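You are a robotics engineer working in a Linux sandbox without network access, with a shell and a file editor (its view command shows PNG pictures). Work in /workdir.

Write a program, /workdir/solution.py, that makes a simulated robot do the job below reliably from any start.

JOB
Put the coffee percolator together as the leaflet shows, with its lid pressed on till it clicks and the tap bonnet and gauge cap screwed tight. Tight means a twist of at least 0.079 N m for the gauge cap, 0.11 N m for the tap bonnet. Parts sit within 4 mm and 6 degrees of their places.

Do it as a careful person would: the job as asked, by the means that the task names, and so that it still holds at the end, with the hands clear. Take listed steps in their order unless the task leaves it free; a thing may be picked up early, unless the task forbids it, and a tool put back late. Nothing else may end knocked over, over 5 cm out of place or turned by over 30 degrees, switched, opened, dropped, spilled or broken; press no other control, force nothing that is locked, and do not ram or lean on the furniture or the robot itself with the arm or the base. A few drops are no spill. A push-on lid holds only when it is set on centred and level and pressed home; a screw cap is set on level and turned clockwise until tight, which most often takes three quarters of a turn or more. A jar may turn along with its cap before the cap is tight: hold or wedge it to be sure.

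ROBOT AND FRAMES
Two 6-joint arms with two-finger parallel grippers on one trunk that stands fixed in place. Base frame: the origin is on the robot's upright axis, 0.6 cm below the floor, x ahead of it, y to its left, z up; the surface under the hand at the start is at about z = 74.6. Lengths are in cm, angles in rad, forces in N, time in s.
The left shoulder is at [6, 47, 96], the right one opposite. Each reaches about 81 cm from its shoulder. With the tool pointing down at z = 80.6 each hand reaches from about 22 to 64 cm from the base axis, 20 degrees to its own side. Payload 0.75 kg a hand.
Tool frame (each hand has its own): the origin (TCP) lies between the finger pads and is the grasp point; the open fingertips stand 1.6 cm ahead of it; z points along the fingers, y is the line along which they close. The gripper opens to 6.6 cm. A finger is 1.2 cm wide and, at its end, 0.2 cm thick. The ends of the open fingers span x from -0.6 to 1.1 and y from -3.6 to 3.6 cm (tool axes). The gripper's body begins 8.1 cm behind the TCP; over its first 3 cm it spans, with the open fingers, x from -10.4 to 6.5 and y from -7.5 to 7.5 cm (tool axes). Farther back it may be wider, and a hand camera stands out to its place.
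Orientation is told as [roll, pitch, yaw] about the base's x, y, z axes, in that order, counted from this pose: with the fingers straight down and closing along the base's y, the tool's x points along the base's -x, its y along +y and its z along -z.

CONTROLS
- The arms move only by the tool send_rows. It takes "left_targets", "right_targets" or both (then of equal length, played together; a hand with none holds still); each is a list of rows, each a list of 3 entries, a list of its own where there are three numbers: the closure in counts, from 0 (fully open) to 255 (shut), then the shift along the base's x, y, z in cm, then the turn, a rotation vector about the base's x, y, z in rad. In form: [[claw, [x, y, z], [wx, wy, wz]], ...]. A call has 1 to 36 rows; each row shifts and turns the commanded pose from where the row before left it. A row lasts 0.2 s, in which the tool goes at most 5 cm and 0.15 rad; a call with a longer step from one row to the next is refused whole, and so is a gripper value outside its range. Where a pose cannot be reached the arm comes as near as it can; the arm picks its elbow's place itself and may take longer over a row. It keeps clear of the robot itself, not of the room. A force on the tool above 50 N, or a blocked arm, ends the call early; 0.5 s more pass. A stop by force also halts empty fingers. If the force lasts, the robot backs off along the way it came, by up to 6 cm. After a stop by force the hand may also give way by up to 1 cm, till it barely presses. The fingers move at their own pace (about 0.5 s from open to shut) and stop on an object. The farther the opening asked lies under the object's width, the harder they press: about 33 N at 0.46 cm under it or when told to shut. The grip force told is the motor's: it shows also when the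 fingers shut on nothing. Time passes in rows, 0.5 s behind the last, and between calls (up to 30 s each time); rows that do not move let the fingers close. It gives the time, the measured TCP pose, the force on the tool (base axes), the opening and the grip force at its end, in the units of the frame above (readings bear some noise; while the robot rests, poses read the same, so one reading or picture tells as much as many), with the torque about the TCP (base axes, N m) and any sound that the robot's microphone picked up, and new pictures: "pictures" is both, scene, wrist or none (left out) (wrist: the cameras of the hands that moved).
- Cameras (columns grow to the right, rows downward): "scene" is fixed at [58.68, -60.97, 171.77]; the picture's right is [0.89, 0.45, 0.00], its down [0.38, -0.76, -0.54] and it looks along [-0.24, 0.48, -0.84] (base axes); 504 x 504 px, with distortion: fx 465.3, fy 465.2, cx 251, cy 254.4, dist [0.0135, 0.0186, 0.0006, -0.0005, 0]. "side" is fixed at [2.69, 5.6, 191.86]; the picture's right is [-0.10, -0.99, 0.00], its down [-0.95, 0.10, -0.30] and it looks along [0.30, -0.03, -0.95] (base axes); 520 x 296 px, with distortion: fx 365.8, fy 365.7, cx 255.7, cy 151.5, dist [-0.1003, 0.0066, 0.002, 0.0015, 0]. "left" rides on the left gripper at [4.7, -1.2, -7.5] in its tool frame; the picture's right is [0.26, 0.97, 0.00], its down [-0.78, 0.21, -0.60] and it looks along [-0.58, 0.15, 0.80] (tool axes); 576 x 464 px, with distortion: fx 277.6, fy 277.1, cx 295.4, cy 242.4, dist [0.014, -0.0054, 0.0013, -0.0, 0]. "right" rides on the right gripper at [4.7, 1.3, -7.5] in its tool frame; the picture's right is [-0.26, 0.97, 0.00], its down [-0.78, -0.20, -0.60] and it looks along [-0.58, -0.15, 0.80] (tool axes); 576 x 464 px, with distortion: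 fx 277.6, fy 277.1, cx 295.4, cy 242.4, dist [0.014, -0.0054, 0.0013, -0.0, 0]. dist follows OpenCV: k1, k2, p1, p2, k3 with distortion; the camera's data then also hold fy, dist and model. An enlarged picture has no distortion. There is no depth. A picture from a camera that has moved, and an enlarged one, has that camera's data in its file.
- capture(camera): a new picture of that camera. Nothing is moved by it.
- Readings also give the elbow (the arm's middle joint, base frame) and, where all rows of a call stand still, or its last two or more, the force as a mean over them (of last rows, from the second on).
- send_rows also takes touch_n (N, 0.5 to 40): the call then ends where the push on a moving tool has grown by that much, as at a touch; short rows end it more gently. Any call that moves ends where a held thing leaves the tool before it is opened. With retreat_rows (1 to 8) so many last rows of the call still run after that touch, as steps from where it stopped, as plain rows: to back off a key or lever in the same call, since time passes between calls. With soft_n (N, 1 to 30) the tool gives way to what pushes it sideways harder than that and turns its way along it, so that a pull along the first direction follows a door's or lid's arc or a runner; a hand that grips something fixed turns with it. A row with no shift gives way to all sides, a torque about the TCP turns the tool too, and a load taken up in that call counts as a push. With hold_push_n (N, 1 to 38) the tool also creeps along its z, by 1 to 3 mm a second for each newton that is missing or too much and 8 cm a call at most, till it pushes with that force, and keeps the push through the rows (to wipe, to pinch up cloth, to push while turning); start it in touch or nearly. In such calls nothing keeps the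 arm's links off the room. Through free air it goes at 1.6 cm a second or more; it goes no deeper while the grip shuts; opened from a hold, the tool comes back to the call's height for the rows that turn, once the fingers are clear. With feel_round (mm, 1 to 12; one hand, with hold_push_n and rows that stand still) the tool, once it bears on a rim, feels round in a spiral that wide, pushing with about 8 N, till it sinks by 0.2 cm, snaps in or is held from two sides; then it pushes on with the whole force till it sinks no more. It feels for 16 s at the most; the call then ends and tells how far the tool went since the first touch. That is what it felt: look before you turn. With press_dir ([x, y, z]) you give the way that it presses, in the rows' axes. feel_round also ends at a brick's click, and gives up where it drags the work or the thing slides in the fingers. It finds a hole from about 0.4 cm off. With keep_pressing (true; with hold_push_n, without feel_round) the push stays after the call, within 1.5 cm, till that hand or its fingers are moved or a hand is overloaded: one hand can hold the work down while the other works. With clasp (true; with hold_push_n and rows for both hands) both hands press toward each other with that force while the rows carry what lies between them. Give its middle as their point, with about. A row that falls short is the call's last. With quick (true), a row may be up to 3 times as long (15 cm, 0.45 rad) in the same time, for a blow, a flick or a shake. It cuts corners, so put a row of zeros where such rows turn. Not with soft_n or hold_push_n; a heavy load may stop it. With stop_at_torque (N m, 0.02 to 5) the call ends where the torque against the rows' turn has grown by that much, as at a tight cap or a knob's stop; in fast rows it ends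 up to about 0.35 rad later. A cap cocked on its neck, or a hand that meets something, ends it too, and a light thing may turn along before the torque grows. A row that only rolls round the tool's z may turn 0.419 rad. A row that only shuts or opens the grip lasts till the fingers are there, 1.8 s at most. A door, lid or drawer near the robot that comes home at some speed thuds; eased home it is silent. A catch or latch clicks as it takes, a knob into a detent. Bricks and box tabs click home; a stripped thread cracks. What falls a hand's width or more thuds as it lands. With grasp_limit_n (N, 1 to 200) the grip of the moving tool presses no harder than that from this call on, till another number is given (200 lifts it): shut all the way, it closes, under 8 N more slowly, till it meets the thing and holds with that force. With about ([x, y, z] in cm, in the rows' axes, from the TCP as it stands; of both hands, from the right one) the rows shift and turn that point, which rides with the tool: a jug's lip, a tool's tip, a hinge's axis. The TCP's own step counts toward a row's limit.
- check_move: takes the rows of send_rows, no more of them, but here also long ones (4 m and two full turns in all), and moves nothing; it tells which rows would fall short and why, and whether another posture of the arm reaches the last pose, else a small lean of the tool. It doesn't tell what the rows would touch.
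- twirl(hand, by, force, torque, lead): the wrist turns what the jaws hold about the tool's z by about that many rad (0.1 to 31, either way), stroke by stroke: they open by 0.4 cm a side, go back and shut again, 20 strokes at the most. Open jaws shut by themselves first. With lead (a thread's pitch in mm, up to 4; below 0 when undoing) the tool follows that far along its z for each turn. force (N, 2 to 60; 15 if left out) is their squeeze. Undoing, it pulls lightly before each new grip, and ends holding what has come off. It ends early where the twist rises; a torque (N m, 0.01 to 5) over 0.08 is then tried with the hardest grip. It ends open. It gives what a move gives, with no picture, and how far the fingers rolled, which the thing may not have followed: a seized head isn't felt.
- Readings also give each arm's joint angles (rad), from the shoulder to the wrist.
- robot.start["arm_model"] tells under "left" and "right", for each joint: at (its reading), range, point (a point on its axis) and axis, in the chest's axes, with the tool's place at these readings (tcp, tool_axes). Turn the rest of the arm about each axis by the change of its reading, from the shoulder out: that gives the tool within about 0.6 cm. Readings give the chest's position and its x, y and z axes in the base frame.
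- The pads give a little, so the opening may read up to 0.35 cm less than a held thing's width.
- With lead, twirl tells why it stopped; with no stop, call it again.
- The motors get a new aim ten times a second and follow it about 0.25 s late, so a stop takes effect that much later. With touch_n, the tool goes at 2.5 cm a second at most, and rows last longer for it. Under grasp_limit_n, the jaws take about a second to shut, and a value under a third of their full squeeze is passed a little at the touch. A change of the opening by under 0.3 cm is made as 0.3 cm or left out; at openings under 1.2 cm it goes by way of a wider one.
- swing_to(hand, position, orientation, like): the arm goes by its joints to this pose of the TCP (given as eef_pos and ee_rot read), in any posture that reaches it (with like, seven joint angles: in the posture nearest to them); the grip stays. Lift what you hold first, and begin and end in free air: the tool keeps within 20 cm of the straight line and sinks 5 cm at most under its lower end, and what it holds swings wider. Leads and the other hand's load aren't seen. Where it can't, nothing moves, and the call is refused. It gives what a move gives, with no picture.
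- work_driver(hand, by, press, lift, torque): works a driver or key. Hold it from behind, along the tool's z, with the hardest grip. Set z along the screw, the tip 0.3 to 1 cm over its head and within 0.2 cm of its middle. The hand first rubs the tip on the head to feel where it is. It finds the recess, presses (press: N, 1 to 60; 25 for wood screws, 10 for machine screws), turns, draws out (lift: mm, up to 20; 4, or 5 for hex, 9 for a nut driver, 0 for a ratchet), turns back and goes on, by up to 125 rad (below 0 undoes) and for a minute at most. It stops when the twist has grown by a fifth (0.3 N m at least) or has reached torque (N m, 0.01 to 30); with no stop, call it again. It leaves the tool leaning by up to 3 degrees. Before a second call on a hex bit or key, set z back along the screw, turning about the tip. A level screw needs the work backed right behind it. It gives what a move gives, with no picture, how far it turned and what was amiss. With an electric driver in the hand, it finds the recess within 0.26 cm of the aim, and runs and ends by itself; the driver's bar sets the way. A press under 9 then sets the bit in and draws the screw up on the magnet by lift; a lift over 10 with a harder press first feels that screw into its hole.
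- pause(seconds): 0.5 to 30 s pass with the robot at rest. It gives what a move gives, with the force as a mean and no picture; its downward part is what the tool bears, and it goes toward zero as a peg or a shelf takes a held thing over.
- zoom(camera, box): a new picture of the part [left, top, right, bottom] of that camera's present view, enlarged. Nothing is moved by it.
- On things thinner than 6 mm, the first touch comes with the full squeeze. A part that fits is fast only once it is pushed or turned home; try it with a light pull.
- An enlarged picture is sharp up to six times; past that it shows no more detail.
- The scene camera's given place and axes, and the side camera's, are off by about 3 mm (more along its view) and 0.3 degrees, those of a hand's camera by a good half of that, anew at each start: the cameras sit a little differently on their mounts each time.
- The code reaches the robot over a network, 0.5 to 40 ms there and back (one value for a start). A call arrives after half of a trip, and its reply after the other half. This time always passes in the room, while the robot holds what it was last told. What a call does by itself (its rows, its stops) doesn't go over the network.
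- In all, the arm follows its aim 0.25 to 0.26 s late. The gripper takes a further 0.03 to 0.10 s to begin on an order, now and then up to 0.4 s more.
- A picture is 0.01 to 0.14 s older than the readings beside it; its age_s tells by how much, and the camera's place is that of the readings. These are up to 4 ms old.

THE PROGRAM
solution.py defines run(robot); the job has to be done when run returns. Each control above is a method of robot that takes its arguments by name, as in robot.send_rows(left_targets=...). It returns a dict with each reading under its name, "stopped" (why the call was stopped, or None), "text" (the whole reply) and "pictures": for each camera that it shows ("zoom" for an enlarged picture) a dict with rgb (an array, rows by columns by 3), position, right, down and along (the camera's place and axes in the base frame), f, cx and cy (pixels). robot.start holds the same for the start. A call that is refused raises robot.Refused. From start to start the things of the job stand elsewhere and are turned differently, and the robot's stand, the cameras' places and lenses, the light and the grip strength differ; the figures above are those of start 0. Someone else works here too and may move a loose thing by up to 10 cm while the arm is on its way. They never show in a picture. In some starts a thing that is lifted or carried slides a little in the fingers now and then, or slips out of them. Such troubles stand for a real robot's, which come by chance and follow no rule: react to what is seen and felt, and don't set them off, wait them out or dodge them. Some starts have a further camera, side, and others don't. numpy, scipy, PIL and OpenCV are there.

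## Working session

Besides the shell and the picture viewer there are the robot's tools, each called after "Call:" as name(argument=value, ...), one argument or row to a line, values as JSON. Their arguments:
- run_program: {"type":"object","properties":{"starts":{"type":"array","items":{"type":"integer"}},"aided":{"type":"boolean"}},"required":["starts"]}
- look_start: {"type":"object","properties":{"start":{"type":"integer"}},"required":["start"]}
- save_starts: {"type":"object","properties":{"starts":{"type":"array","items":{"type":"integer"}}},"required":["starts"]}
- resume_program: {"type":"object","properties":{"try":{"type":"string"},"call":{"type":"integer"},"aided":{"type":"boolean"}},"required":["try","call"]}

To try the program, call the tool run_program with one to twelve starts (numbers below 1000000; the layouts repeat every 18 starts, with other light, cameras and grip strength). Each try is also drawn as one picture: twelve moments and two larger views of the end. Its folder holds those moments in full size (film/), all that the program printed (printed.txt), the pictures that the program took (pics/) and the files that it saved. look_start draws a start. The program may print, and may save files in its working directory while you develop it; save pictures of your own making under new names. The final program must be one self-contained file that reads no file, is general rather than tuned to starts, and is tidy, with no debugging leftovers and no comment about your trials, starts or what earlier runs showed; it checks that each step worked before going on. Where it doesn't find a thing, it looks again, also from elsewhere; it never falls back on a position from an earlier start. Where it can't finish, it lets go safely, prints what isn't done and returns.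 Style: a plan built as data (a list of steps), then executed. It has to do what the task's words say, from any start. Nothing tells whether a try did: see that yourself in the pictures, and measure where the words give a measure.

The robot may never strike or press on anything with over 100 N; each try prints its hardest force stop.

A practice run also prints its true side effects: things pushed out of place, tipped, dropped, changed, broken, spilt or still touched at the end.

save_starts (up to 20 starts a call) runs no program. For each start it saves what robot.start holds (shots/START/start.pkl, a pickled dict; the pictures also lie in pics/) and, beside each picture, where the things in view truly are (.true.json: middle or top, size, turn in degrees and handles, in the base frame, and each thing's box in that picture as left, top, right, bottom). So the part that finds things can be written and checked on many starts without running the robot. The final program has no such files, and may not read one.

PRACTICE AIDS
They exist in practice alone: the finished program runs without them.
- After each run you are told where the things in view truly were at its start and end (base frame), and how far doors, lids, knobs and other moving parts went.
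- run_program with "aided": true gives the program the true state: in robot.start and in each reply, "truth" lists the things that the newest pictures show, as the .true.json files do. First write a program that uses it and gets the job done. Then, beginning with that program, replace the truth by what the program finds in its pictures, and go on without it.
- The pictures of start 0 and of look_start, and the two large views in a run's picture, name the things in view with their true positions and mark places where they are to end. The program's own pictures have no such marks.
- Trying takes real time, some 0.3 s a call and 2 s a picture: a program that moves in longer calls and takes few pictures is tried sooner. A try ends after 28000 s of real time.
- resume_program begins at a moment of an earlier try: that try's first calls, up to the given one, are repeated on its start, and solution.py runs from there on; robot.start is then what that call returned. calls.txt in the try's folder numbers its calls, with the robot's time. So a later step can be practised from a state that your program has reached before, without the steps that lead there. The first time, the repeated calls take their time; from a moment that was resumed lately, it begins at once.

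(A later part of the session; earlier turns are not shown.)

```bash
cd /workdir && cat parts/a_geometry.py parts/b_arm.py parts/c_view.py
```

```text
"""Puts the coffee percolator together in the order of its leaflet.

Lengths are in cm, angles in rad, forces in N.  A pose is a 4 x 4 matrix in the base frame.
"""
import functools
import itertools
import math
from dataclasses import dataclass, field, replace

import cv2
import numpy as np
from scipy import ndimage
from scipy.sparse import coo_matrix, csgraph
from scipy.spatial import cKDTree
from scipy.spatial.transform import Rotation


class Trouble(Exception):
    """An attempt has not worked; the message tells what was seen or felt."""


# --------------------------------------------------------------------------- geometry

X, Y, Z = np.eye(3)
DEG = math.pi / 180
FINGERS_DOWN = np.diag([-1.0, 1.0, -1.0])


def norm(v):
    return np.linalg.norm(v, axis=-1)


def unit(v):
    v = np.asarray(v, float)
    return v / np.maximum(norm(v), 1e-12)[..., None]


def rot(vector):
    return Rotation.from_rotvec(vector).as_matrix()


def rotvec(matrix):
    return Rotation.from_matrix(matrix).as_rotvec()


def about(axis, angle):
    """Rotation matrices by the given angles about one unit axis."""
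    k, angle = hat(axis), np.asarray(angle, float)[..., None, None]
    return np.eye(3) + np.sin(angle) * k + (1 - np.cos(angle)) * (k @ k)


def hat(v):
    m = np.zeros(v.shape[:-1] + (3, 3))
    m[..., 2, 1], m[..., 0, 2], m[..., 1, 0] = v[..., 0], v[..., 1], v[..., 2]
    return m - np.swapaxes(m, -1, -2)


def turn_onto(a, b):
    """The smallest rotation that takes the unit vector a to b."""
    cross = np.cross(a, b)
    return rot(unit(cross) * math.atan2(norm(cross), a @ b))


def angle_between(a, b):
    return np.arccos(np.clip(np.sum(a * b, axis=-1), -1, 1))


def heading(angle):
    return np.stack([np.cos(angle), np.sin(angle), np.zeros_like(angle)], -1)


def bearing(v):
    return np.arctan2(v[..., 1], v[..., 0])


def wrap(angle):
    return (angle + math.pi) % math.tau - math.pi


def frame(place=(0, 0, 0), axes=np.eye(3)):
    place = np.asarray(place, float)
    pose = np.zeros(np.broadcast_shapes(place.shape[:-1], axes.shape[:-2]) + (4, 4))
    pose[..., :3, :3], pose[..., :3, 3], pose[..., 3, 3] = axes, place, 1
    return pose


def inverse(pose):
    back = np.swapaxes(pose[..., :3, :3], -1, -2)
    return frame(-(back @ pose[..., :3, 3:])[..., 0], back)


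def carry(pose, points):
    """Points (n x 3) given in the frame of a pose, or of many poses, in the outer frame."""
    return points @ np.swapaxes(pose[..., :3, :3], -1, -2) + pose[..., None, :3, 3]


def shifted(pose, by):
    return frame(by) @ pose


def between(start, end, shares):
    """Poses on the straight way from one pose to another."""
    shares = np.asarray(shares, float)[:, None]
    turn = rotvec(end[:3, :3] @ start[:3, :3].T)
    return frame(start[:3, 3] + shares * (end[:3, 3] - start[:3, 3]), rot(shares * turn) @ start[:3, :3])


# --------------------------------------------------------------------------- arms

SIDES = ("left", "right")
OPEN = 6.59
JOINT_LOW = np.array([-2.0, -1.5, 0.58, -2.6, 0.2, -2.95])
JOINT_HIGH = np.array([2.0, 1.17, 2.75, 2.6, 2.1, 2.95])
DEAD_BAND = np.array([0.0055, 0.012, 0.007, 0.001, 0.001, 0.002])
STIFFNESS = np.array([150, 150, 320, 35, 35, 35])  # N m / rad
MAX_ROWS = 36


class Arm:
    """Kinematics of one arm.

    Its true joint angles are the motors' plus offsets, and its foot sits a little askew; both are calibrated.
    The motors trail their command by the arm's sag, and by the slack that friction or a push takes up.
    """

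    def __init__(self, side, start):
        model = start["arm_model"][side]
        points = np.array(model["point"])
        self.side = side
        self.shoulder = points[1] + np.round(start["chest position"], 1)
        self.upper, self.fore = norm(points[3] - points[1]), norm(points[5] - points[3])
        self.hand = norm(model["tcp"] - points[5])
        self.crank = angle_between(unit(points[3] - points[1]), unit(points[5] - points[3]))
        self.crank = model["at"][3] - self.crank
        self.offsets, self.foot = np.zeros(6), frame()
        self.slack = np.zeros(6)
        self.claw, self.load = 0, None
        self.lens = {name: start["pictures"][side][name] for name in ("f", "cx", "cy")}
        self.picture_size = np.array(start["pictures"][side]["rgb"].shape[1::-1])
        self.read(start)
        self.command = self.told_angles(frame(start[f"{side}_eef_pos"] + 0.8 * Z, FINGERS_DOWN))
        self.mount = self.told_mount = inverse(self.told_pose(self.motors)) @ camera_pose(start["pictures"][side])

    def read(self, reply):
        value = lambda name: reply[f"{self.side}_{name}"]
        axes = Rotation.from_euler("xyz", value("ee_rot")).as_matrix() @ FINGERS_DOWN
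        self.motors = self.told_angles(frame(value("eef_pos"), axes))
        self.force = np.array(reply.get(f"{self.side}_mean force", value("wrist_force")))
        self.torque = np.array(value("ft_torque"))
        self.twist = -self.torque @ axes[:, 2]
        self.opening, self.squeeze = value("gripper_width"), value("finger_force")

    @property
    def joints(self):
        return self.motors + self.offsets

    @property
    def pose(self):
        return self.forward(self.joints)

    def elbow(self, q):
        lean = q[..., 1, None] + self.crank
        return self.shoulder + self.upper * (heading(q[..., 0]) * np.sin(lean) + Z * np.cos(lean))

    def forward(self, q):
        return self.foot @ self.told_pose(q)

    def solve(self, pose):
        return self.told_angles(inverse(self.foot) @ pose)

    def told_pose(self, q):
        fore = about(Z, q[..., 0]) @ about(Y, q[..., 1] + q[..., 2])
        axes = fore @ about(Z, q[..., 3]) @ about(Y, q[..., 4]) @ about(Z, q[..., 5])
        return frame(self.elbow(q) + self.fore * fore[..., 2] + self.hand * axes[..., 2], axes)

    def told_angles(self, pose):
        wrist = pose[..., :3, 3] - self.hand * pose[..., :3, 2] - self.shoulder
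        a, b = self.upper, self.fore
        bend = np.arccos(np.clip((norm(wrist) ** 2 - a * a - b * b) / (2 * a * b), -1, 1))
        lean = np.arctan2(norm(wrist[..., :2]), wrist[..., 2]) - np.arctan2(b * np.sin(bend), a + b * np.cos(bend))
        m = about(Y, -lean - bend) @ about(Z, -bearing(wrist)) @ pose[..., :3, :3]
        return np.stack([bearing(wrist), lean - self.crank, bend + self.crank,
                         np.arctan2(m[..., 1, 2], m[..., 0, 2]), np.arccos(np.clip(m[..., 2, 2], -1, 1)),
                         np.arctan2(m[..., 2, 1], -m[..., 2, 0])], -1)

    def margin(self, q):
        """How far true joint angles keep inside the joints' working ranges."""
        motors = q - self.offsets
        return np.minimum(motors - JOINT_LOW, JOINT_HIGH - motors).min(-1)

    def nudged(self, q, point, shifts):
        """Joint angles with which the wrist alone shifts a point of the tool frame sideways."""
        places = carry(self.forward(q + 1e-3 * np.eye(7, 6)[[3, 4, 6]]), point[None])[:, 0, :2]
        levers = 1e3 * (places[:2] - places[2])
        return q + shifts[..., :2] @ levers.T @ np.linalg.inv(levers @ levers.T + 4 * np.eye(2)) @ np.eye(6)[3:5]

    def leaning(self, point, force):
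        """The lead of the motors' aims with which a point of the tool frame pushes with a force."""
        places = carry(self.forward(self.joints + 1e-3 * np.eye(7, 6)), point[None])[:, 0]
        return 10 * (places[:6] - places[6]) @ force / STIFFNESS

    def trimmed(self, goal, point):
        """Joint angles for a goal; stiff joints that would hardly move stay put, and the wrist makes up for them."""
        q = self.solve(goal)
        q[:3] = np.where(np.abs(q - self.joints) < 0.004, self.joints, q)[:3]
        return self.nudged(q, point, (carry(goal, point[None]) - carry(self.forward(q), point[None]))[0])

    def set_opening(self, opening):
        self.claw = int(round(255 * (1 - np.clip(opening / OPEN, 0, 1))))

    def changes(self, path):
        """The changes of command that lead through true joint angles, and the lead at their end.

        The command runs ahead of each joint by the dead band of its friction.
        """
        aims, last, lead = [], self.joints, np.clip(self.slack, -DEAD_BAND, DEAD_BAND)
        for q in path:
            step = q - last
            moving = np.abs(step) > 0.002
            lead, last = np.where(moving, np.sign(step) * DEAD_BAND, lead), np.where(moving, q, last)
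            aims.append(q + lead)
        return aims - self.joints - self.slack, lead

    def rows(self, changes, rest):
        """Rows that change the command by these angles, followed by so many that stand still."""
        poses = self.told_pose(self.command + np.r_[np.zeros((1, 6)), changes])
        shifts = np.diff(poses[:, :3, 3], axis=0)
        turns = rotvec(poses[1:, :3, :3] @ np.swapaxes(poses[:-1, :3, :3], 1, 2))
        return [[self.claw, s.tolist(), t.tolist()] for s, t in zip(shifts, turns)] + [[self.claw, [0] * 3, [0] * 3]] * rest

    def count_rows(self, start, end, pace):
        poses = self.forward(np.linspace(start, end, 9))
        shift = norm(np.diff(poses[:, :3, 3], axis=0)).max()
        turn = norm(rotvec(poses[1:, :3, :3] @ np.swapaxes(poses[:-1, :3, :3], 1, 2))).max()
        return 1 + int(max(8 * shift / pace, 8 * turn / 0.1, np.abs(end - start).max() / 0.14))


def camera_pose(picture):
    axes = np.array([picture["right"], picture["down"], picture["along"]]).T
    return frame(picture["position"], Rotation.from_matrix(axes).as_matrix())


class Body:
    """Both arms, moved by way of the robot's controls."""

    def __init__(self, robot):
        self.robot = robot
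        self.arms = [Arm(side, robot.start) for side in SIDES]
        self.has_clicked = False

    def call(self, control, **arguments):
        reply = getattr(self.robot, control)(**arguments)
        for arm in self.arms:
            arm.read(reply)
        self.has_clicked |= any(sound in (reply.get("heard") or "") for sound in ("snap", "click"))
        return reply

    def send(self, changes, rest, **options):
        """Changes the commands of arms row by row."""
        aims = {arm: arm.motors + arm.slack + angles[-1] for arm, angles in changes.items()}
        rows = {f"{arm.side}_targets": arm.rows(angles, rest) for arm, angles in changes.items()}
        reply = self.call("send_rows", **rows, **options)
        for arm, angles in changes.items():
            if reply["stopped"] or f"{arm.side} hand out of reach" in reply["text"]:
                arm.command, arm.slack = arm.motors, np.zeros(6)
            else:
                arm.command, arm.slack = arm.command + angles[-1], aims[arm] - arm.motors
        if reply["stopped"] and not ("stop_at_torque" in options and "torque" in reply["stopped"]):
            raise Trouble(reply["stopped"])
        return reply

    def play(self, paths, rest=0, touching=False, **options):
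        """Moves arms through equally long lists of true joint angles, one row for each.

        In free air, what a joint lags beyond its dead band is sag, which later moves make up for.
        """
        length = len(next(iter(paths.values())))
        for first in range(0, length, MAX_ROWS - rest):
            changes, leads, before = {}, {}, {arm: arm.motors for arm in paths}
            for arm, path in paths.items():
                changes[arm], leads[arm] = arm.changes(path[first:first + MAX_ROWS - rest])
            reply = self.send(changes, rest, **options)
            for arm, lead in () if touching else leads.items():
                sliding = (arm.motors - before[arm]) * lead > 0.004 * DEAD_BAND
                arm.slack = np.clip(arm.slack + 0.7 * sliding * (lead - arm.slack), -DEAD_BAND, DEAD_BAND)
        return reply

    def glide(self, arm, goal, pace=1.5, **options):
        """Moves the tool along a straight line."""
        start = arm.pose
        turn = norm(rotvec(goal[:3, :3] @ start[:3, :3].T))
        count = 1 + int(max(norm(goal[:3, 3] - start[:3, 3]) / pace, turn / 0.09))
        return self.play({arm: arm.solve(between(start, goal, np.arange(1, count + 1) / count))}, **options)

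    def settle(self, arm, goal, point, tolerance):
        """Corrects until a point of the tool frame is where the goal has it, and returns by how much it is off.

        Every move ends with some scatter, so a correction goes only part of the way.
        """
        for share in (1, 0.8, 0.6, 0.5, 0.5, 0.5, 0.5, 0.5):
            self.glide(arm, arm.forward(arm.joints + share * (arm.trimmed(goal, point) - arm.joints)), pace=0.6, rest=2)
            miss = (carry(arm.pose, point[None]) - carry(goal, point[None]))[0]
            if norm(miss[:2]) < tolerance and abs(miss[2]) < tolerance + 0.1:
                break
        return miss

    def urge(self, arm, changes, **options):
        """Adds to the motors' command row by row, so that a push that the arm gives is kept."""
        return self.send({arm: changes}, 3, **options)

    def push(self, arm, point, force):
        """Adds so much to the downward push at a point of the tool frame."""
        return self.urge(arm, np.linspace(0, arm.leaning(point, -force * Z), 4 + int(abs(force) / 3))[1:])

    def roll(self, arm, angle, **options):
        """Turns the last joint alone, keeping any push; returns whether a torque has stopped it."""
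        calls = 1 + int(abs(angle) / 3.2)
        changes = np.linspace(0, np.eye(6)[5] * angle / calls, 2 + int(abs(angle) / calls / 0.1))[1:]
        return any(self.urge(arm, changes, **options)["stopped"] for _ in range(calls))

    def stir(self, arm, point, radius):
        """Leads a point of the tool frame round by the wrist, in a spiral that widens and narrows again."""
        shares = np.linspace(0, 1, 33)
        shifts = radius * np.sin(math.pi * shares[:, None] ** 1.5) * heading(4.5 * math.tau * shares)
        return self.urge(arm, arm.nudged(arm.joints, point, shifts) - arm.joints)

    def swing(self, goals, pace=3.0, **options):
        """Moves one arm or both straight through joint space."""
        count = max(arm.count_rows(arm.joints, q, pace) for arm, q in goals.items())
        return self.play({arm: np.linspace(arm.joints, q, count + 1)[1:] for arm, q in goals.items()}, **options)

    def grip(self, arm, opening, **options):
        arm.set_opening(opening)
        return self.play({arm: [arm.joints]}, rest=3, touching=True, **options)


# --------------------------------------------------------------------------- the hand and its camera

FINGER_SECTIONS = [(1.6, -0.12, 0.8), (-3.9, -2.15, 2.0), (-4.9, -2.4, 3.15), (-5.9, -2.4, 3.15), (-7.4, -1.7, 2.3)]
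FAINT_EDGE = 2.5


def finger_pieces(opening):
    """The corners of both fingers' convex pieces in the tool frame."""
    rings = []
    for z, x0, x1 in FINGER_SECTIONS:
        inner, outer = opening / 2 + 0.1 * (1.6 - z), opening / 2 + min(0.2 + 0.45 * (1.6 - z), 2.7)
        rings.append(np.array([[x0, inner, z], [x1, inner, z], [x1, outer, z], [x0, outer, z]]))
    return [np.r_[a, b] * [1, side, 1] for side in (1, -1) for a, b in zip(rings, rings[1:])]


class View:
    """A picture from a hand's camera, free of distortion, with the motor angles it was taken at."""

    def __init__(self, arm, picture):
        self.arm, self.opening = arm, arm.opening
        self.focal = np.array([picture["f"], picture.get("fy", picture["f"])])
        self.centre = np.array([picture["cx"], picture["cy"]]) - 0.5
        self.rgb = np.asarray(picture["rgb"], np.uint8)
        if "dist" in picture:
            lens = np.array([[self.focal[0], 0, self.centre[0]], [0, self.focal[1], self.centre[1]], [0, 0, 1]])
            maps = cv2.initUndistortRectifyMap(lens, np.array(picture["dist"], float), None, lens,
                                               self.rgb.shape[1::-1], cv2.CV_32FC1)
            self.rgb = cv2.remap(self.rgb, *maps, cv2.INTER_CUBIC, borderMode=cv2.BORDER_REPLICATE)
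        self.size = np.array(self.rgb.shape[1::-1])
        self.told_pose = camera_pose(picture)
        self.told_mount = inverse(arm.told_pose(arm.motors)) @ self.told_pose
        self.levels = {}
        self.place()
        self.loads = [Thing(arm.load.shape, self.tool @ arm.load.pose)] if arm.load else []

    def place(self):
        """Works out by the arm's calibration where the camera was and what the fingers hide."""
        self.motors = self.arm.told_angles(self.told_pose @ inverse(self.arm.told_mount))
        self.tool = self.arm.forward(self.motors + self.arm.offsets)
        self.pose = self.tool @ self.arm.mount
        self.eye = self.pose[:3, 3]
        self.free = np.ones(self.rgb.shape[:2], np.uint8)
        for piece in finger_pieces(self.opening):
            hull = cv2.convexHull(np.clip(self.project(carry(self.tool, piece))[0], -2e4, 2e4).round().astype(np.int32))
            cv2.fillConvexPoly(self.free, hull, 0)
            cv2.polylines(self.free, [hull], True, 0, 2 + int(0.02 * self.focal[0]))

    def project(self, points):
        """Pixels and depths of points of the base frame."""
        local = (points - self.eye) @ self.pose[:3, :3]
        depth = np.maximum(local[..., 2], 0.05)
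        return local[..., :2] / depth[..., None] * self.focal + self.centre, depth

    def rays(self, pixels):
        flat = (np.asarray(pixels, float) - self.centre) / self.focal
        return np.concatenate([flat, np.ones(flat.shape[:-1] + (1,))], -1)

    def shows(self, pixels):
        index = np.round(pixels).astype(int)
        inside = ((index > 1) & (index < self.size - 2)).all(-1)
        index = np.clip(index, 0, self.size - 1)
        return inside & (self.free[index[..., 1], index[..., 0]] > 0)

    def slopes(self, level):
        """The picture's gradient in its strongest colour, at a size halved so many times."""
        if level not in self.levels:
            picture = self.rgb.astype(np.float32)
            for _ in range(level):
                picture = cv2.pyrDown(picture)
            picture, gain = cv2.GaussianBlur(picture, (0, 0), 0.7), 0.25 / np.sqrt(cv2.blur(picture, (15, 15)) + 10)
            both = np.stack([gain * cv2.Scharr(picture, -1, *order) for order in ((1, 0), (0, 1))], -1)
            strongest = np.sum(both * both, -1).argmax(-1)
            self.levels[level] = np.take_along_axis(both, strongest[..., None, None], 2)[:, :, 0]
        return self.levels[level]

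    def edges_at(self, pixels, normals, level):
        """At rows of pixels: the gradient along the normals, and how far (0 to 1) it looks like such an edge."""
        slope = cv2.remap(self.slopes(level), (pixels / 2 ** level).astype(np.float32), None, cv2.INTER_LINEAR)
        along = (slope[..., 0] * normals[..., 0] + slope[..., 1] * normals[..., 1]) ** 2
        across = slope[..., 0] ** 2 + slope[..., 1] ** 2 - along
        return np.sqrt(along), along / (along + 8 * across + FAINT_EDGE ** 2)


# --------------------------------------------------------------------------- self-calibration

CALIBRATION_SPREAD = np.repeat([0.03, 0.06, 0.15, 0.003, 0.3, 0.006], 3)


def features(view):
    grey = cv2.cvtColor(view.rgb, cv2.COLOR_RGB2GRAY)
    sift = cv2.SIFT_create(1200, contrastThreshold=0.012, enable_precise_upscale=True)
    keys, described = sift.detectAndCompute(grey, cv2.erode(view.free, np.ones((15, 15))))
    if len(keys) < 2:
        return np.zeros((0, 3)), np.zeros((0, 128), np.float32)
    return view.rays([key.pt for key in keys]), np.sqrt(described / described.sum(1, keepdims=True))


def common_points(views):
    """For each point that two views seem to share: their numbers, the ray in each, and how doubtful it is."""
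    found = [features(view) for view in views]
    matches = []
    for i, (rays_i, described_i) in enumerate(found):
        for j, (rays_j, described_j) in enumerate(found[:i]):
            if min(len(rays_i), len(rays_j)) < 12:
                continue
            alike = described_i @ described_j.T
            best = alike.argmax(1)
            mutual = np.nonzero(alike.argmax(0)[best] == np.arange(len(best)))[0]
            gaps = np.sqrt(np.maximum(2 - 2 * np.partition(alike[mutual], -2, axis=1)[:, -2:], 1e-9))
            matches.append((np.full(len(mutual), i), np.full(len(mutual), j), rays_i[mutual], rays_j[best[mutual]],
                            gaps[:, 1] / gaps[:, 0]))
    if not matches:
        raise Trouble("the hand cameras show nothing to go by")
    return [np.concatenate(column) for column in zip(*matches)]


def calibrate(arms, views):
    """Finds the joint offsets, camera mounts and feet of the arms with which the rays of all views meet.

    Returns, for the arm that is less sure, the number of rays that do.
    """
    own = [[k for k, view in enumerate(views) if view.arm is arm] for arm in arms]
    for arm, numbers in zip(arms, own):
        told = np.array([views[k].told_mount for k in numbers])
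        arm.told_mount = frame(told[:, :3, 3].mean(0), Rotation.from_matrix(told[:, :3, :3]).mean().as_matrix())
    for view in views:
        view.place()
    motors = np.array([view.motors for view in views])
    i, j, rays_i, rays_j, doubt = common_points(views)

    def misses(unknowns, chosen):
        poses = np.zeros((len(views), 4, 4))
        for arm, numbers, values in zip(arms, own, unknowns.reshape(len(arms), -1) * CALIBRATION_SPREAD):
            arm.offsets = values[:6]
            arm.mount = frame(arm.told_mount[:3, 3] + values[6:9], rot(values[9:12]) @ arm.told_mount[:3, :3])
            arm.foot = frame(arm.shoulder + values[12:15], rot(values[15:])) @ frame(-arm.shoulder)
            poses[numbers] = arm.forward(motors[numbers] + arm.offsets) @ arm.mount
        axes_i, axes_j = poses[i[chosen], :3, :3], poses[j[chosen], :3, :3]
        a, b = np.einsum("nab,nb->na", axes_i, rays_i[chosen]), np.einsum("nab,nb->na", axes_j, rays_j[chosen])
        baseline = poses[j[chosen], :3, 3] - poses[i[chosen], :3, 3]
        plane_a, plane_b = np.cross(baseline, a), np.cross(baseline, b)
        slopes = np.c_[np.einsum("nab,na->nb", axes_j[..., :2], plane_a), np.einsum("nab,na->nb", axes_i[..., :2], plane_b)]
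        return views[0].focal[0] * np.sum(plane_a * b, axis=1) / (norm(slopes) + 1e-9)

    unknowns = np.zeros(len(arms) * len(CALIBRATION_SPREAD))
    nudges = 1e-4 * np.eye(len(unknowns))
    chosen, likely = np.nonzero(doubt < 0.7)[0], np.nonzero(doubt < 0.85)[0]
    for tolerance in np.maximum(20 * 0.75 ** np.arange(26), 0.4):
        if tolerance < 1.5:
            chosen = likely[np.abs(misses(unknowns, likely)) < 5]
        miss = misses(unknowns, chosen)
        slope = np.array([misses(unknowns + nudge, chosen) - miss for nudge in nudges]) / 1e-4
        weight = tolerance ** 2 / (tolerance ** 2 + miss ** 2 / 2) ** 2
        unknowns -= np.linalg.solve(slope * weight @ slope.T + np.eye(len(unknowns)), slope @ (weight * miss) + unknowns)
    met = chosen[np.abs(misses(unknowns, chosen)) < 1]
    for view in views:
        view.place()
    return min(int(np.sum(np.isin(i[met], numbers) & np.isin(j[met], numbers))) for numbers in own)
```

```bash
cd /workdir && cat parts/d_shapes.py parts/d_things.py parts/e_fitting.py
```

```text
# --------------------------------------------------------------------------- shapes

FAR = 6.0


def line_marks(start, end, count):
    """Points along a line, each with the line's direction."""
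    shares = (np.arange(count)[:, None] + 0.5) / count
    return np.stack([start + shares * (end - start), np.tile(unit(end - start), (count, 1))], 1)


def mark_count(length):
    return max(2, int(min(length / 0.12, 40 + length)))


@dataclass(frozen=True)
class Round:
    """A solid of revolution with an upright axis at x: a rod, a tube with a bore, or a cone.

    Its edges that show in pictures are among: top, bottom, sides, inner top, j for inner bottom.
    Fine ones show only to an eye within sight.
    """
    radius: float
    low: float
    high: float
    bore: float = 0.0
    taper: float = 0.0
    x: float = 0.0
    edges: str = "tbsi"
    sight: float = math.inf

    def distance(self, points):
        r, z = np.hypot(points[..., 0] - self.x, points[..., 1]), points[..., 2]
        slope = self.taper / (self.high - self.low)
        mantle = (r - self.radius + slope * (z - self.low)) / math.hypot(1, slope)
        radial = r - self.radius + min(self.taper, 0)
        if self.bore:
            radial = np.maximum(radial, self.bore - r)
        axial = np.maximum(self.low - z, z - self.high)
        return np.maximum(mantle, np.where((radial > 0) & (axial > 0), np.hypot(radial, axial), np.maximum(radial, axial)))

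    def points(self, gap=1.0):
        circle = heading(np.linspace(0, math.tau, max(8, int(math.tau * self.radius / gap)), endpoint=False))
        return np.concatenate([circle * (self.radius - share * self.taper) + [self.x, 0, self.low + share * (self.high - self.low)]
                               for share in np.linspace(0, 1, 2 + int((self.high - self.low) / gap))])

    def outline(self, eye):
        """Points on the edges as seen from the eye, each with the edge's direction."""
        marks = [np.zeros((0, 2, 3))]
        foot, top = np.array([[self.x, 0, self.low], [self.x, 0, self.high]])
        for name, centre, radius in (("t", top, self.radius - self.taper), ("b", foot, self.radius),
                                     ("i", top, self.bore), ("j", foot, self.bore)):
            if name in self.edges and radius and norm(eye - centre) < self.sight:
                out = heading(np.linspace(0, math.tau, mark_count(math.tau * radius), endpoint=False))
                marks.append(np.stack([centre + radius * out, out[:, [1, 0, 2]] * [-1, 1, 0]], 1))
        radius_at_eye = self.radius - self.taper * (eye[2] - self.low) / (self.high - self.low)
        away = norm((eye - foot)[:2])
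        if "s" in self.edges and abs(radius_at_eye) < away:
            for out in heading(bearing(eye - foot) + np.array([1, -1]) * math.acos(radius_at_eye / away)):
                marks.append(line_marks(foot + self.radius * out, top + (self.radius - self.taper) * out,
                                        mark_count(self.high - self.low)))
        return np.concatenate(marks)

    def hides(self, eye, points, shrink):
        """Whether the solid stands between the eye and each point."""
        eye, rays = eye - [self.x, 0, 0], points - eye
        ends = (np.array([[self.low + shrink], [self.high - shrink]]) - eye[2]) / (rays[:, 2] + 1e-9)
        first, last = np.maximum(ends.min(0), 0), np.minimum(ends.max(0), 1)
        slope = self.taper / (self.high - self.low)
        radius, growth = self.radius - shrink * math.hypot(1, slope) - slope * (eye[2] - self.low), -slope * rays[:, 2]
        deepest = (radius * growth - rays[:, :2] @ eye[:2]) / (np.sum(rays[:, :2] ** 2, 1) - growth ** 2 + 1e-9)
        shares = np.array([first, last, np.clip(deepest, first, last)])
        r = np.hypot(eye[0] + shares * rays[:, 0], eye[1] + shares * rays[:, 1])
        return (first < last) & (r < radius + growth * shares).any(0) & (r >= (self.bore and self.bore + shrink)).any(0)


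@dataclass(frozen=True)
class Block:
    """A box given by its middle and its size, pitched about y, with the directions of its edges that show."""
    middle: tuple
    size: tuple
    pitch: float = 0.0
    edges: str = "xyz"

    def distance(self, points):
        beyond = np.abs((points - self.middle) @ about(Y, self.pitch)) - np.array(self.size) / 2
        return norm(np.maximum(beyond, 0)) + np.minimum(beyond.max(-1), 0)

    def points(self, gap=1.0):
        grid = np.stack(np.meshgrid(*[np.linspace(-0.5, 0.5, 2 + int(s / gap)) for s in self.size]), -1).reshape(-1, 3)
        on_edge = (np.abs(grid) == 0.5).sum(1) >= 2
        return grid[on_edge] * self.size @ about(Y, self.pitch).T + self.middle

    def outline(self, eye):
        half = about(Y, self.pitch).T * np.array(self.size)[:, None] / 2
        marks = [np.zeros((0, 2, 3))]
        for k in map("xyz".index, self.edges):
            for a, b in ((1, 1), (1, -1), (-1, 1), (-1, -1)):
                middle = self.middle + a * half[k - 1] + b * half[k - 2]
                marks.append(line_marks(middle - half[k], middle + half[k], mark_count(self.size[k])))
        return np.concatenate(marks)

    def hides(self, eye, points, shrink):
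        axes, half = about(Y, self.pitch), np.array(self.size) / 2 - shrink
        ends = (np.array([[-half], [half]]) - (eye - self.middle) @ axes) / ((points - eye) @ axes + 1e-9)
        return np.maximum(ends.min(0).max(-1), 0) < np.minimum(ends.max(0).min(-1), 1)


@dataclass(frozen=True)
class Rest:
    """A way to rest on the table: the height of the clearest outline, the tilt of the axis and the height of the origin.

    A thing is put down only in a steady way.
    """
    outline: float
    tilt: float = 0.0
    height: float = 0.0
    steady: bool = True


@dataclass(frozen=True)
class Grip:
    """Where the pads take hold, how wide the thing is there, and the hand's possible turns about z.

    The fingers open wider than the thing by the gape to take it, and by the berth to let it go.
    """
    place: tuple
    width: float
    turns: tuple = tuple(range(0, 360, 15))
    gape: float = 2.2
    berth: float = 1.0


@dataclass(eq=False)
class Shape:
    """What a thing is like, in its own frame: the origin under its middle, z along its axis.

    It looks the same after a turn by its period, or after any turn if that is zero.
    Its spare grips serve only to move it about on the table.
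    It is surely there where a close view bears out so large a share of its edges.
    """
    name: str
    solids: list
    rests: list = field(default_factory=list)
    grips: list = field(default_factory=list)
    spare_grips: list = field(default_factory=list)
    period: int = 0
    reversible: bool = False
    colour: str = ""
    sure: float = 0.27

    def __post_init__(self):
        self.points = np.concatenate([solid.points() for solid in self.solids])
        self.low, self.high = self.points.min(0), self.points.max(0)
        self.radius, self.height = norm(self.points[:, :2]).max(), self.high[2]

    def distance(self, points):
        return np.min([solid.distance(points) for solid in self.solids], axis=0)


@dataclass(eq=False)
class Thing:
    shape: Shape
    pose: np.ndarray

    @property
    def place(self):
        return self.pose[:3, 3]

    @property
    def axis(self):
        return self.pose[:3, 2]

    @property
    def middle(self):
        return self.place + self.axis * self.shape.height / 2

    def distance(self, points):
        local = (points - self.place) @ self.pose[:3, :3]
        near = ((local > self.shape.low - FAR) & (local < self.shape.high + FAR)).all(-1)
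        distance = np.full(points.shape[:-1], FAR)
        if near.any():
            distance[near] = np.minimum(self.shape.distance(local[near]), FAR)
        return distance

    def hides(self, eye, points, shrink=0.02):
        local = carry(inverse(self.pose), np.vstack([eye, points]))
        return np.any([solid.hides(local[0], local[1:], shrink) for solid in self.shape.solids], axis=0)

    def outline(self, eye):
        local = (eye - self.place) @ self.pose[:3, :3]
        marks = np.concatenate([solid.outline(local) for solid in self.shape.solids]) @ self.pose[:3, :3].T
        return marks[:, 0] + self.place, marks[:, 1]


def distance_to(things, points):
    distance = np.full(points.shape[:-1], FAR)
    for thing in things:
        distance = np.minimum(distance, thing.distance(points))
    return distance


# --------------------------------------------------------------------------- the things of the job

GAUGE_X, TAP_X, FLOOR, LID_HOME, THREAD_PITCH = 12.0, 17.5, 6.0, 19.2, 0.17
POT = Shape("percolator pot", [
    Round(8.0, 6.2, 20, bore=7.7, edges="tsij"), Round(8.0, 5.0, 6.2, edges=""), Round(8.26, 0, 5.0),
    Round(2.8, 6.9, 7.0, bore=2.43, edges="i"), Round(2.8, 6.2, 6.25, bore=2.05, edges="i"),
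    Block((0, 9.35, 16.7), (4.8, 2.7, 1.7)), Block((0, -9.35, 16.7), (4.8, 2.7, 1.7)),
    Block((12.3, 0, 7.05), (8.6, 1.45, 1.05), edges="x"),
    Round(1.49, 6.4, 8.1, bore=1.03, x=TAP_X, edges="tbs"), Round(1.3, 8.1, 8.9, bore=1.03, x=TAP_X, edges="tsi"),
    Round(1.1, 5.8, 6.6, x=TAP_X, edges=""), Round(0.6, 4.2, 5.8, x=TAP_X, edges="bs"),
    Round(1.04, 6.2, 9.0, bore=0.88, x=GAUGE_X), Round(0.9, 6.2, 7.0, x=GAUGE_X, edges=""),
    Block((9.5, 0, 16.2), (3.0, 1.18, 0.5), edges="x"),
    Round(1.24, 15.8, 16.6, bore=0.64, x=GAUGE_X, edges="tbs"), Round(0.9, 16.6, 17.4, bore=0.64, x=GAUGE_X)],
    [Rest(20.0)],
    [Grip((TAP_X, 0, 7.2), 3.0, (0, 180)), Grip((0, 9.7, 16.7), 4.8, (90, 270)), Grip((0, -9.7, 16.7), 4.8, (90, 270))],
    period=360, sure=0.16)
STEM = Shape("pump stem", [
    Round(2.0, 0, 0.7), Round(2.0, 0.7, 1.7, taper=1.5, edges="s"), Round(1.05, 4.2, 4.5, edges="t"),
    Round(0.49, 1.7, 13.2, edges="s"), Round(0.49, 13.2, 13.5, taper=0.15, edges="t")],
    [Rest(0.7), Rest(1.2, 96.9, 2.07)], [Grip((0, 0, 11.9), 1.0)], [Grip((0, 0, z), 1.0) for z in (3, 6, 9)])
SPRING = Shape("stem spring", [Round(0.79, 0, 2.05, bore=0.67)],
               [Rest(2.05), Rest(0.9, 90, 0.83)], [Grip((0, 0, 1.3), 1.65)], reversible=True)
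BASKET = Shape("coffee basket", [
    Round(5.2, 0, 4.5, bore=5.03, edges="tsi"), Round(5.1, 0, 0.2, bore=0.56, edges=""), Round(0.8, 0, 4.5, bore=0.56, edges="tsi")],
    [Rest(4.5)], [Grip((0, 0, 3.3), 1.6, gape=1.8)])
SPREADER = Shape("water spreader", [Round(5.4, 0, 0.3, bore=0.56, edges="t"), Round(1.1, 0.3, 1.4, bore=0.56)],
                 [Rest(0.3)], [Grip((0, 0, 0.95), 2.2)])
LID = Shape("percolator lid", [
    Round(7.6, 0, 0.6, edges=""), Round(8.28, 0.6, 1.05, edges="t"), Round(8.28, 1.05, 2.25, taper=7.1, edges=""),
    Round(1.14, 2.25, 3.3, edges="bs"), Round(1.74, 3.3, 4.4, edges="bs"), Round(1.74, 4.4, 4.6, taper=0.1, edges="t")],
    [Rest(1.05)], [Grip((0, 0, 3.8), 3.5)])
LIDDED_POT = replace(POT, rests=[Rest(LID_HOME + 1.05)], solids=POT.solids + [
    replace(solid, low=solid.low + LID_HOME, high=solid.high + LID_HOME) for solid in LID.solids])
SEAL = Shape("tap seal", [
    Round(0.8, 0, 0.4, taper=-0.2, edges="bs"), Round(1.0, 0.4, 1.8, edges="bs"), Round(1.0, 1.8, 2.2, taper=0.2, edges="ts")],
    [Rest(2.2), Rest(1.0, 90, 1.0)], [Grip((0, 0, 1.6), 2.0)], reversible=True, colour="orange")
BONNET = Shape("tap bonnet", [
    Round(1.83, 0, 2.1, bore=1.38, edges="tbs"), Round(1.8, 1.4, 2.1, edges=""), Block((0, 0, 3.6), (1.44, 0.74, 3.0))],
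    [Rest(1.8, 90, 1.8), Rest(1.5, 108, 2.35, steady=False), Rest(2.1)],
    [Grip((0, 0, 3.9), 0.8, (0, 180), 1.8, 1.8)], [Grip((0, 0, 1.2), 3.7)],
    period=180, colour="black", sure=0.16)
TUBE = Shape("gauge tube", [
    Round(0.5, 0, 0.4, bore=0.4, taper=-0.1, edges="bs"), Round(0.6, 0.4, 10, bore=0.4, edges="s"),
    Round(0.6, 10, 10.4, bore=0.4, taper=0.1, edges="tsi"),
    *(Round(0.61, band - 0.04, band + 0.04, bore=0.4, edges="tb", sight=20) for band in (2.6, 3.9, 5.2, 6.5, 7.8))],
    [Rest(0.6, 90, 0.6), Rest(10.4, steady=False)], [Grip((0, 0, 9.4), 1.2)], [Grip((0, 0, z), 1.2) for z in (5.2, 7.5)], reversible=True)
CAP = Shape("gauge cap", [Round(1.37, 0, 2.1, bore=0.98, edges="tbs"), Round(1.35, 1.4, 2.1, edges="")],
            [Rest(2.1), Rest(1.4, 90, 1.36)], [Grip((0, 0, 1.15), 2.75, gape=1.8, berth=1.4)], colour="black", sure=0.16)
HOLDER = Shape("tube holder", [Block((0, 0, 1.5), (5, 5, 3))], [Rest(3.0)], period=90)

# The table with its two leaflets, and the room to keep out of around them; the origin is mid front edge.
TABLE_DEPTH, TABLE_WIDTH = 46.0, 119.8
BENCH = Shape("table", [
    Block((37, 0, -0.02), (74, TABLE_WIDTH, 0.04), edges="xy"), Block((36.6, -37, 0.15), (19.2, 42.1, 0.3), edges="xy"),
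    Block((35.3, 37, 13.5), (0.2, 42.1, 30.1), 30 * DEG, edges="yz"),
    Block((38.7, -37, 13.5), (0.2, 42.1, 30.1), -30 * DEG, edges="yz")])
SURROUNDINGS = Shape("surroundings", BENCH.solids[1:] + [
    Block((42, 37, 8), (10, 42, 16)), Block((37, -37, 11), (17, 28, 22)), Block((61, 0, 5), (28, 120, 10)),
    Block((48, -10.5, 6), (6, 6, 12)), Block((45, 93, 0), (90, 60, 40))])
STAND = Shape("robot's stand", [Block((0, 0, 78), (38, 124, 12))])


@dataclass(eq=False)
class Seat:
    """Where a part belongs: on the pot or on the stem, so far along the pot's x.

    The heights are those of the part's foot: where it first engages, how deep the hand leads it, and at home.
    The marks are points of the pot to look at, and the twist is what tightens a screwed part, in N m.
    The part hovers so high over the mouth to be lined up, and is first stirred so far where it catches.
    """
    part: Shape
    on: Shape
    x: float
    mouth: float
    depth: float
    home: float
    marks: np.ndarray
    twist: float = 0.0
    hover: float = 2.2
    stir: float = 0.15

    @property
    def over(self):
        return self.mouth + self.hover


# --------------------------------------------------------------------------- fitting shapes to pictures

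@dataclass
class Leeway:
    """How far a thing may be from where it is supposed: shifts along given axes and turns about them."""
    shifts: tuple
    turns: tuple = (0, 0, 0)
    origin: np.ndarray = None

    def moves(self, thing):
        """The pivot, and one row of shift and turn for each freedom."""
        origin = frame(thing.place) if self.origin is None else self.origin
        sizes = np.r_[self.shifts, self.turns]
        return origin[:3, 3], (np.kron(np.eye(2), origin[:3, :3].T) * sizes[:, None])[sizes > 0]


JUST_THERE = Leeway((0.04, 0.04, 0.04))


def moved(thing, pivot, move):
    return Thing(thing.shape, frame(pivot + move[:3], rot(move[3:])) @ frame(-pivot) @ thing.pose)


class Sighting:
    """The edges of a thing that one view should show, and how their pixels go along with its moves."""

    def __init__(self, thing, view, others, pivot, moves):
        points, directions = thing.outline(view.eye)
        pixels, depth = view.project(points)
        along = (view.project(points + 0.01 * directions)[0] - pixels) * (100 * depth / view.focal[0])[:, None]
        seen = view.shows(pixels) & (depth > 1)
        for hiding in [thing, *others, *(load for load in view.loads if load.shape is not thing.shape)]:
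            if seen.any():
                seen[seen] = ~hiding.hides(view.eye, points[seen], 0.02 if hiding is thing else -0.03)
        self.view, self.seen, self.pixels = view, seen, pixels[seen]
        self.normals = unit(along[seen, ::-1] * [1, -1]).astype(np.float32)
        self.weights = np.minimum(norm(along[seen]), 1)
        self.scale = view.focal[0] / depth[seen].mean() if seen.any() else 1.0
        shifts = moves[:, None, :3] + np.cross(moves[:, None, 3:], points[seen] - pivot)
        self.flow = (view.project(points[seen] + 1e-3 * shifts)[0] - self.pixels) * 1e3

    def level(self, width):
        """The size of picture in which an edge is about so many pixels wide."""
        return int(np.clip(math.log2(max(width, 1)), 0, 5))

    def support(self, guesses, width):
        pixels = self.pixels + np.tensordot(guesses, self.flow, 1)
        return self.view.edges_at(pixels, self.normals, self.level(width))[1] @ self.weights

    def nearest_edges(self, width):
        """For each pixel, how far along its normal an edge is and how clear."""
        level = self.level(width / 2.5)
        steps = np.arange(-12, 13) * max(width / 5, 0.5)
        pixels = self.pixels[:, None] + steps[:, None] * self.normals[:, None]
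        strength, clear = self.view.edges_at(pixels, self.normals[:, None], level)
        strength = ndimage.gaussian_filter1d(strength, 0.8, axis=1)
        left, here, right = strength[:, :-2], strength[:, 1:-1], strength[:, 2:]
        clear = clear[:, 1:-1] * ((here > left) & (here >= right))
        best = np.arange(len(here)), np.argmax(clear * np.sqrt(here) * np.exp(-0.5 * (steps[1:-1] / width) ** 2), 1)
        fine = 0.5 * (right - left)[best] / np.maximum((2 * here - left - right)[best], 1e-6)
        return steps[1:-1][best[1]] + np.clip(fine, -1, 1) * (steps[1] - steps[0]), clear[best]


@dataclass
class Fit:
    """A thing as the views show it, with the share of its edge points that they bear out, of so many expected."""
    thing: Thing
    share: float = 0.0
    expected: float = 0.0


def sightings(thing, views, others, pivot, moves):
    found = (Sighting(thing, view, others, pivot, moves) for view in views)
    return [sighting for sighting in found if len(sighting.pixels) >= 6]


def rough_guesses(found, freedoms):
    """Searches the leeway from coarse to fine; returns the few guesses that lay most edges right."""
    random = np.random.default_rng(0)
    across = np.concatenate([np.sum(s.flow * s.normals, -1) / s.scale for s in found], 1)
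    effects, directions = np.linalg.eigh(across @ across.T / across.shape[1])
    effects = np.sqrt(np.maximum(effects, 1e-12))
    finest = max(0.015, 0.5 / max(s.scale for s in found))
    grain = finest
    while np.prod(np.maximum(4 * effects / grain, 1)) > 1200:
        grain *= 1.2
    guesses = random.uniform(-2, 2, (1500, freedoms))
    guesses[:300] /= 2
    while True:
        support = sum(s.support(guesses, grain * s.scale) for s in found) * np.exp(-0.012 * np.sum(guesses ** 2, 1))
        kept = []
        for _ in range(8):
            kept.append(guesses[support.argmax()])
            support[norm((guesses - kept[-1]) @ directions * effects) < 1.5 * grain] *= 0.01
        if grain < finest:
            return kept[:3]
        spread = random.normal(size=(50, 1, freedoms)) * np.minimum(0.6 * grain / effects, 0.5) @ directions.T
        guesses = np.concatenate([kept, *(kept + spread)])
        grain *= 0.6


def refine(thing, views, others, pivot, moves, guess):
    """Draws the thing's outline onto the nearest edges, by least squares."""
    for reach in (0.08, 0.05, 0.03, 0.025):
        found = sightings(moved(thing, pivot, guess @ moves), views, others, pivot + guess @ moves[:, :3], moves)
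        if not found:
            return Fit(thing)
        widths = [max(reach * s.scale, 0.6 + 12 * reach) for s in found]
        edges = [s.nearest_edges(width) for s, width in zip(found, widths)]
        off = np.concatenate([edge[0] / width for edge, width in zip(edges, widths)])
        slope = np.concatenate([np.sum(s.flow * s.normals, -1) / width for s, width in zip(found, widths)], 1)
        counts = np.concatenate([s.weights for s in found])
        clear = counts * np.concatenate([edge[1] for edge in edges])
        step = np.zeros(len(moves))
        for _ in range(5):
            weight = clear / (1 + (off - step @ slope) ** 2) ** 2
            step = np.linalg.solve(slope * weight @ slope.T + np.eye(len(moves)), slope @ (weight * off) - guess)
        guess = guess + step
    return Fit(moved(thing, pivot, guess @ moves), weight.sum() / max(counts.sum(), 25 * len(views)), counts.sum())


def fit(thing, views, leeway, others=()):
    """The pose within the leeway in which the thing's outline best matches the edges in the views."""
    pivot, moves = leeway.moves(thing)
    found = sightings(thing, views, others, pivot, moves)
    if not found:
        return Fit(thing)
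    return max((refine(thing, views, others, pivot, moves, guess) for guess in rough_guesses(found, len(moves))),
               key=lambda result: result.share)
```

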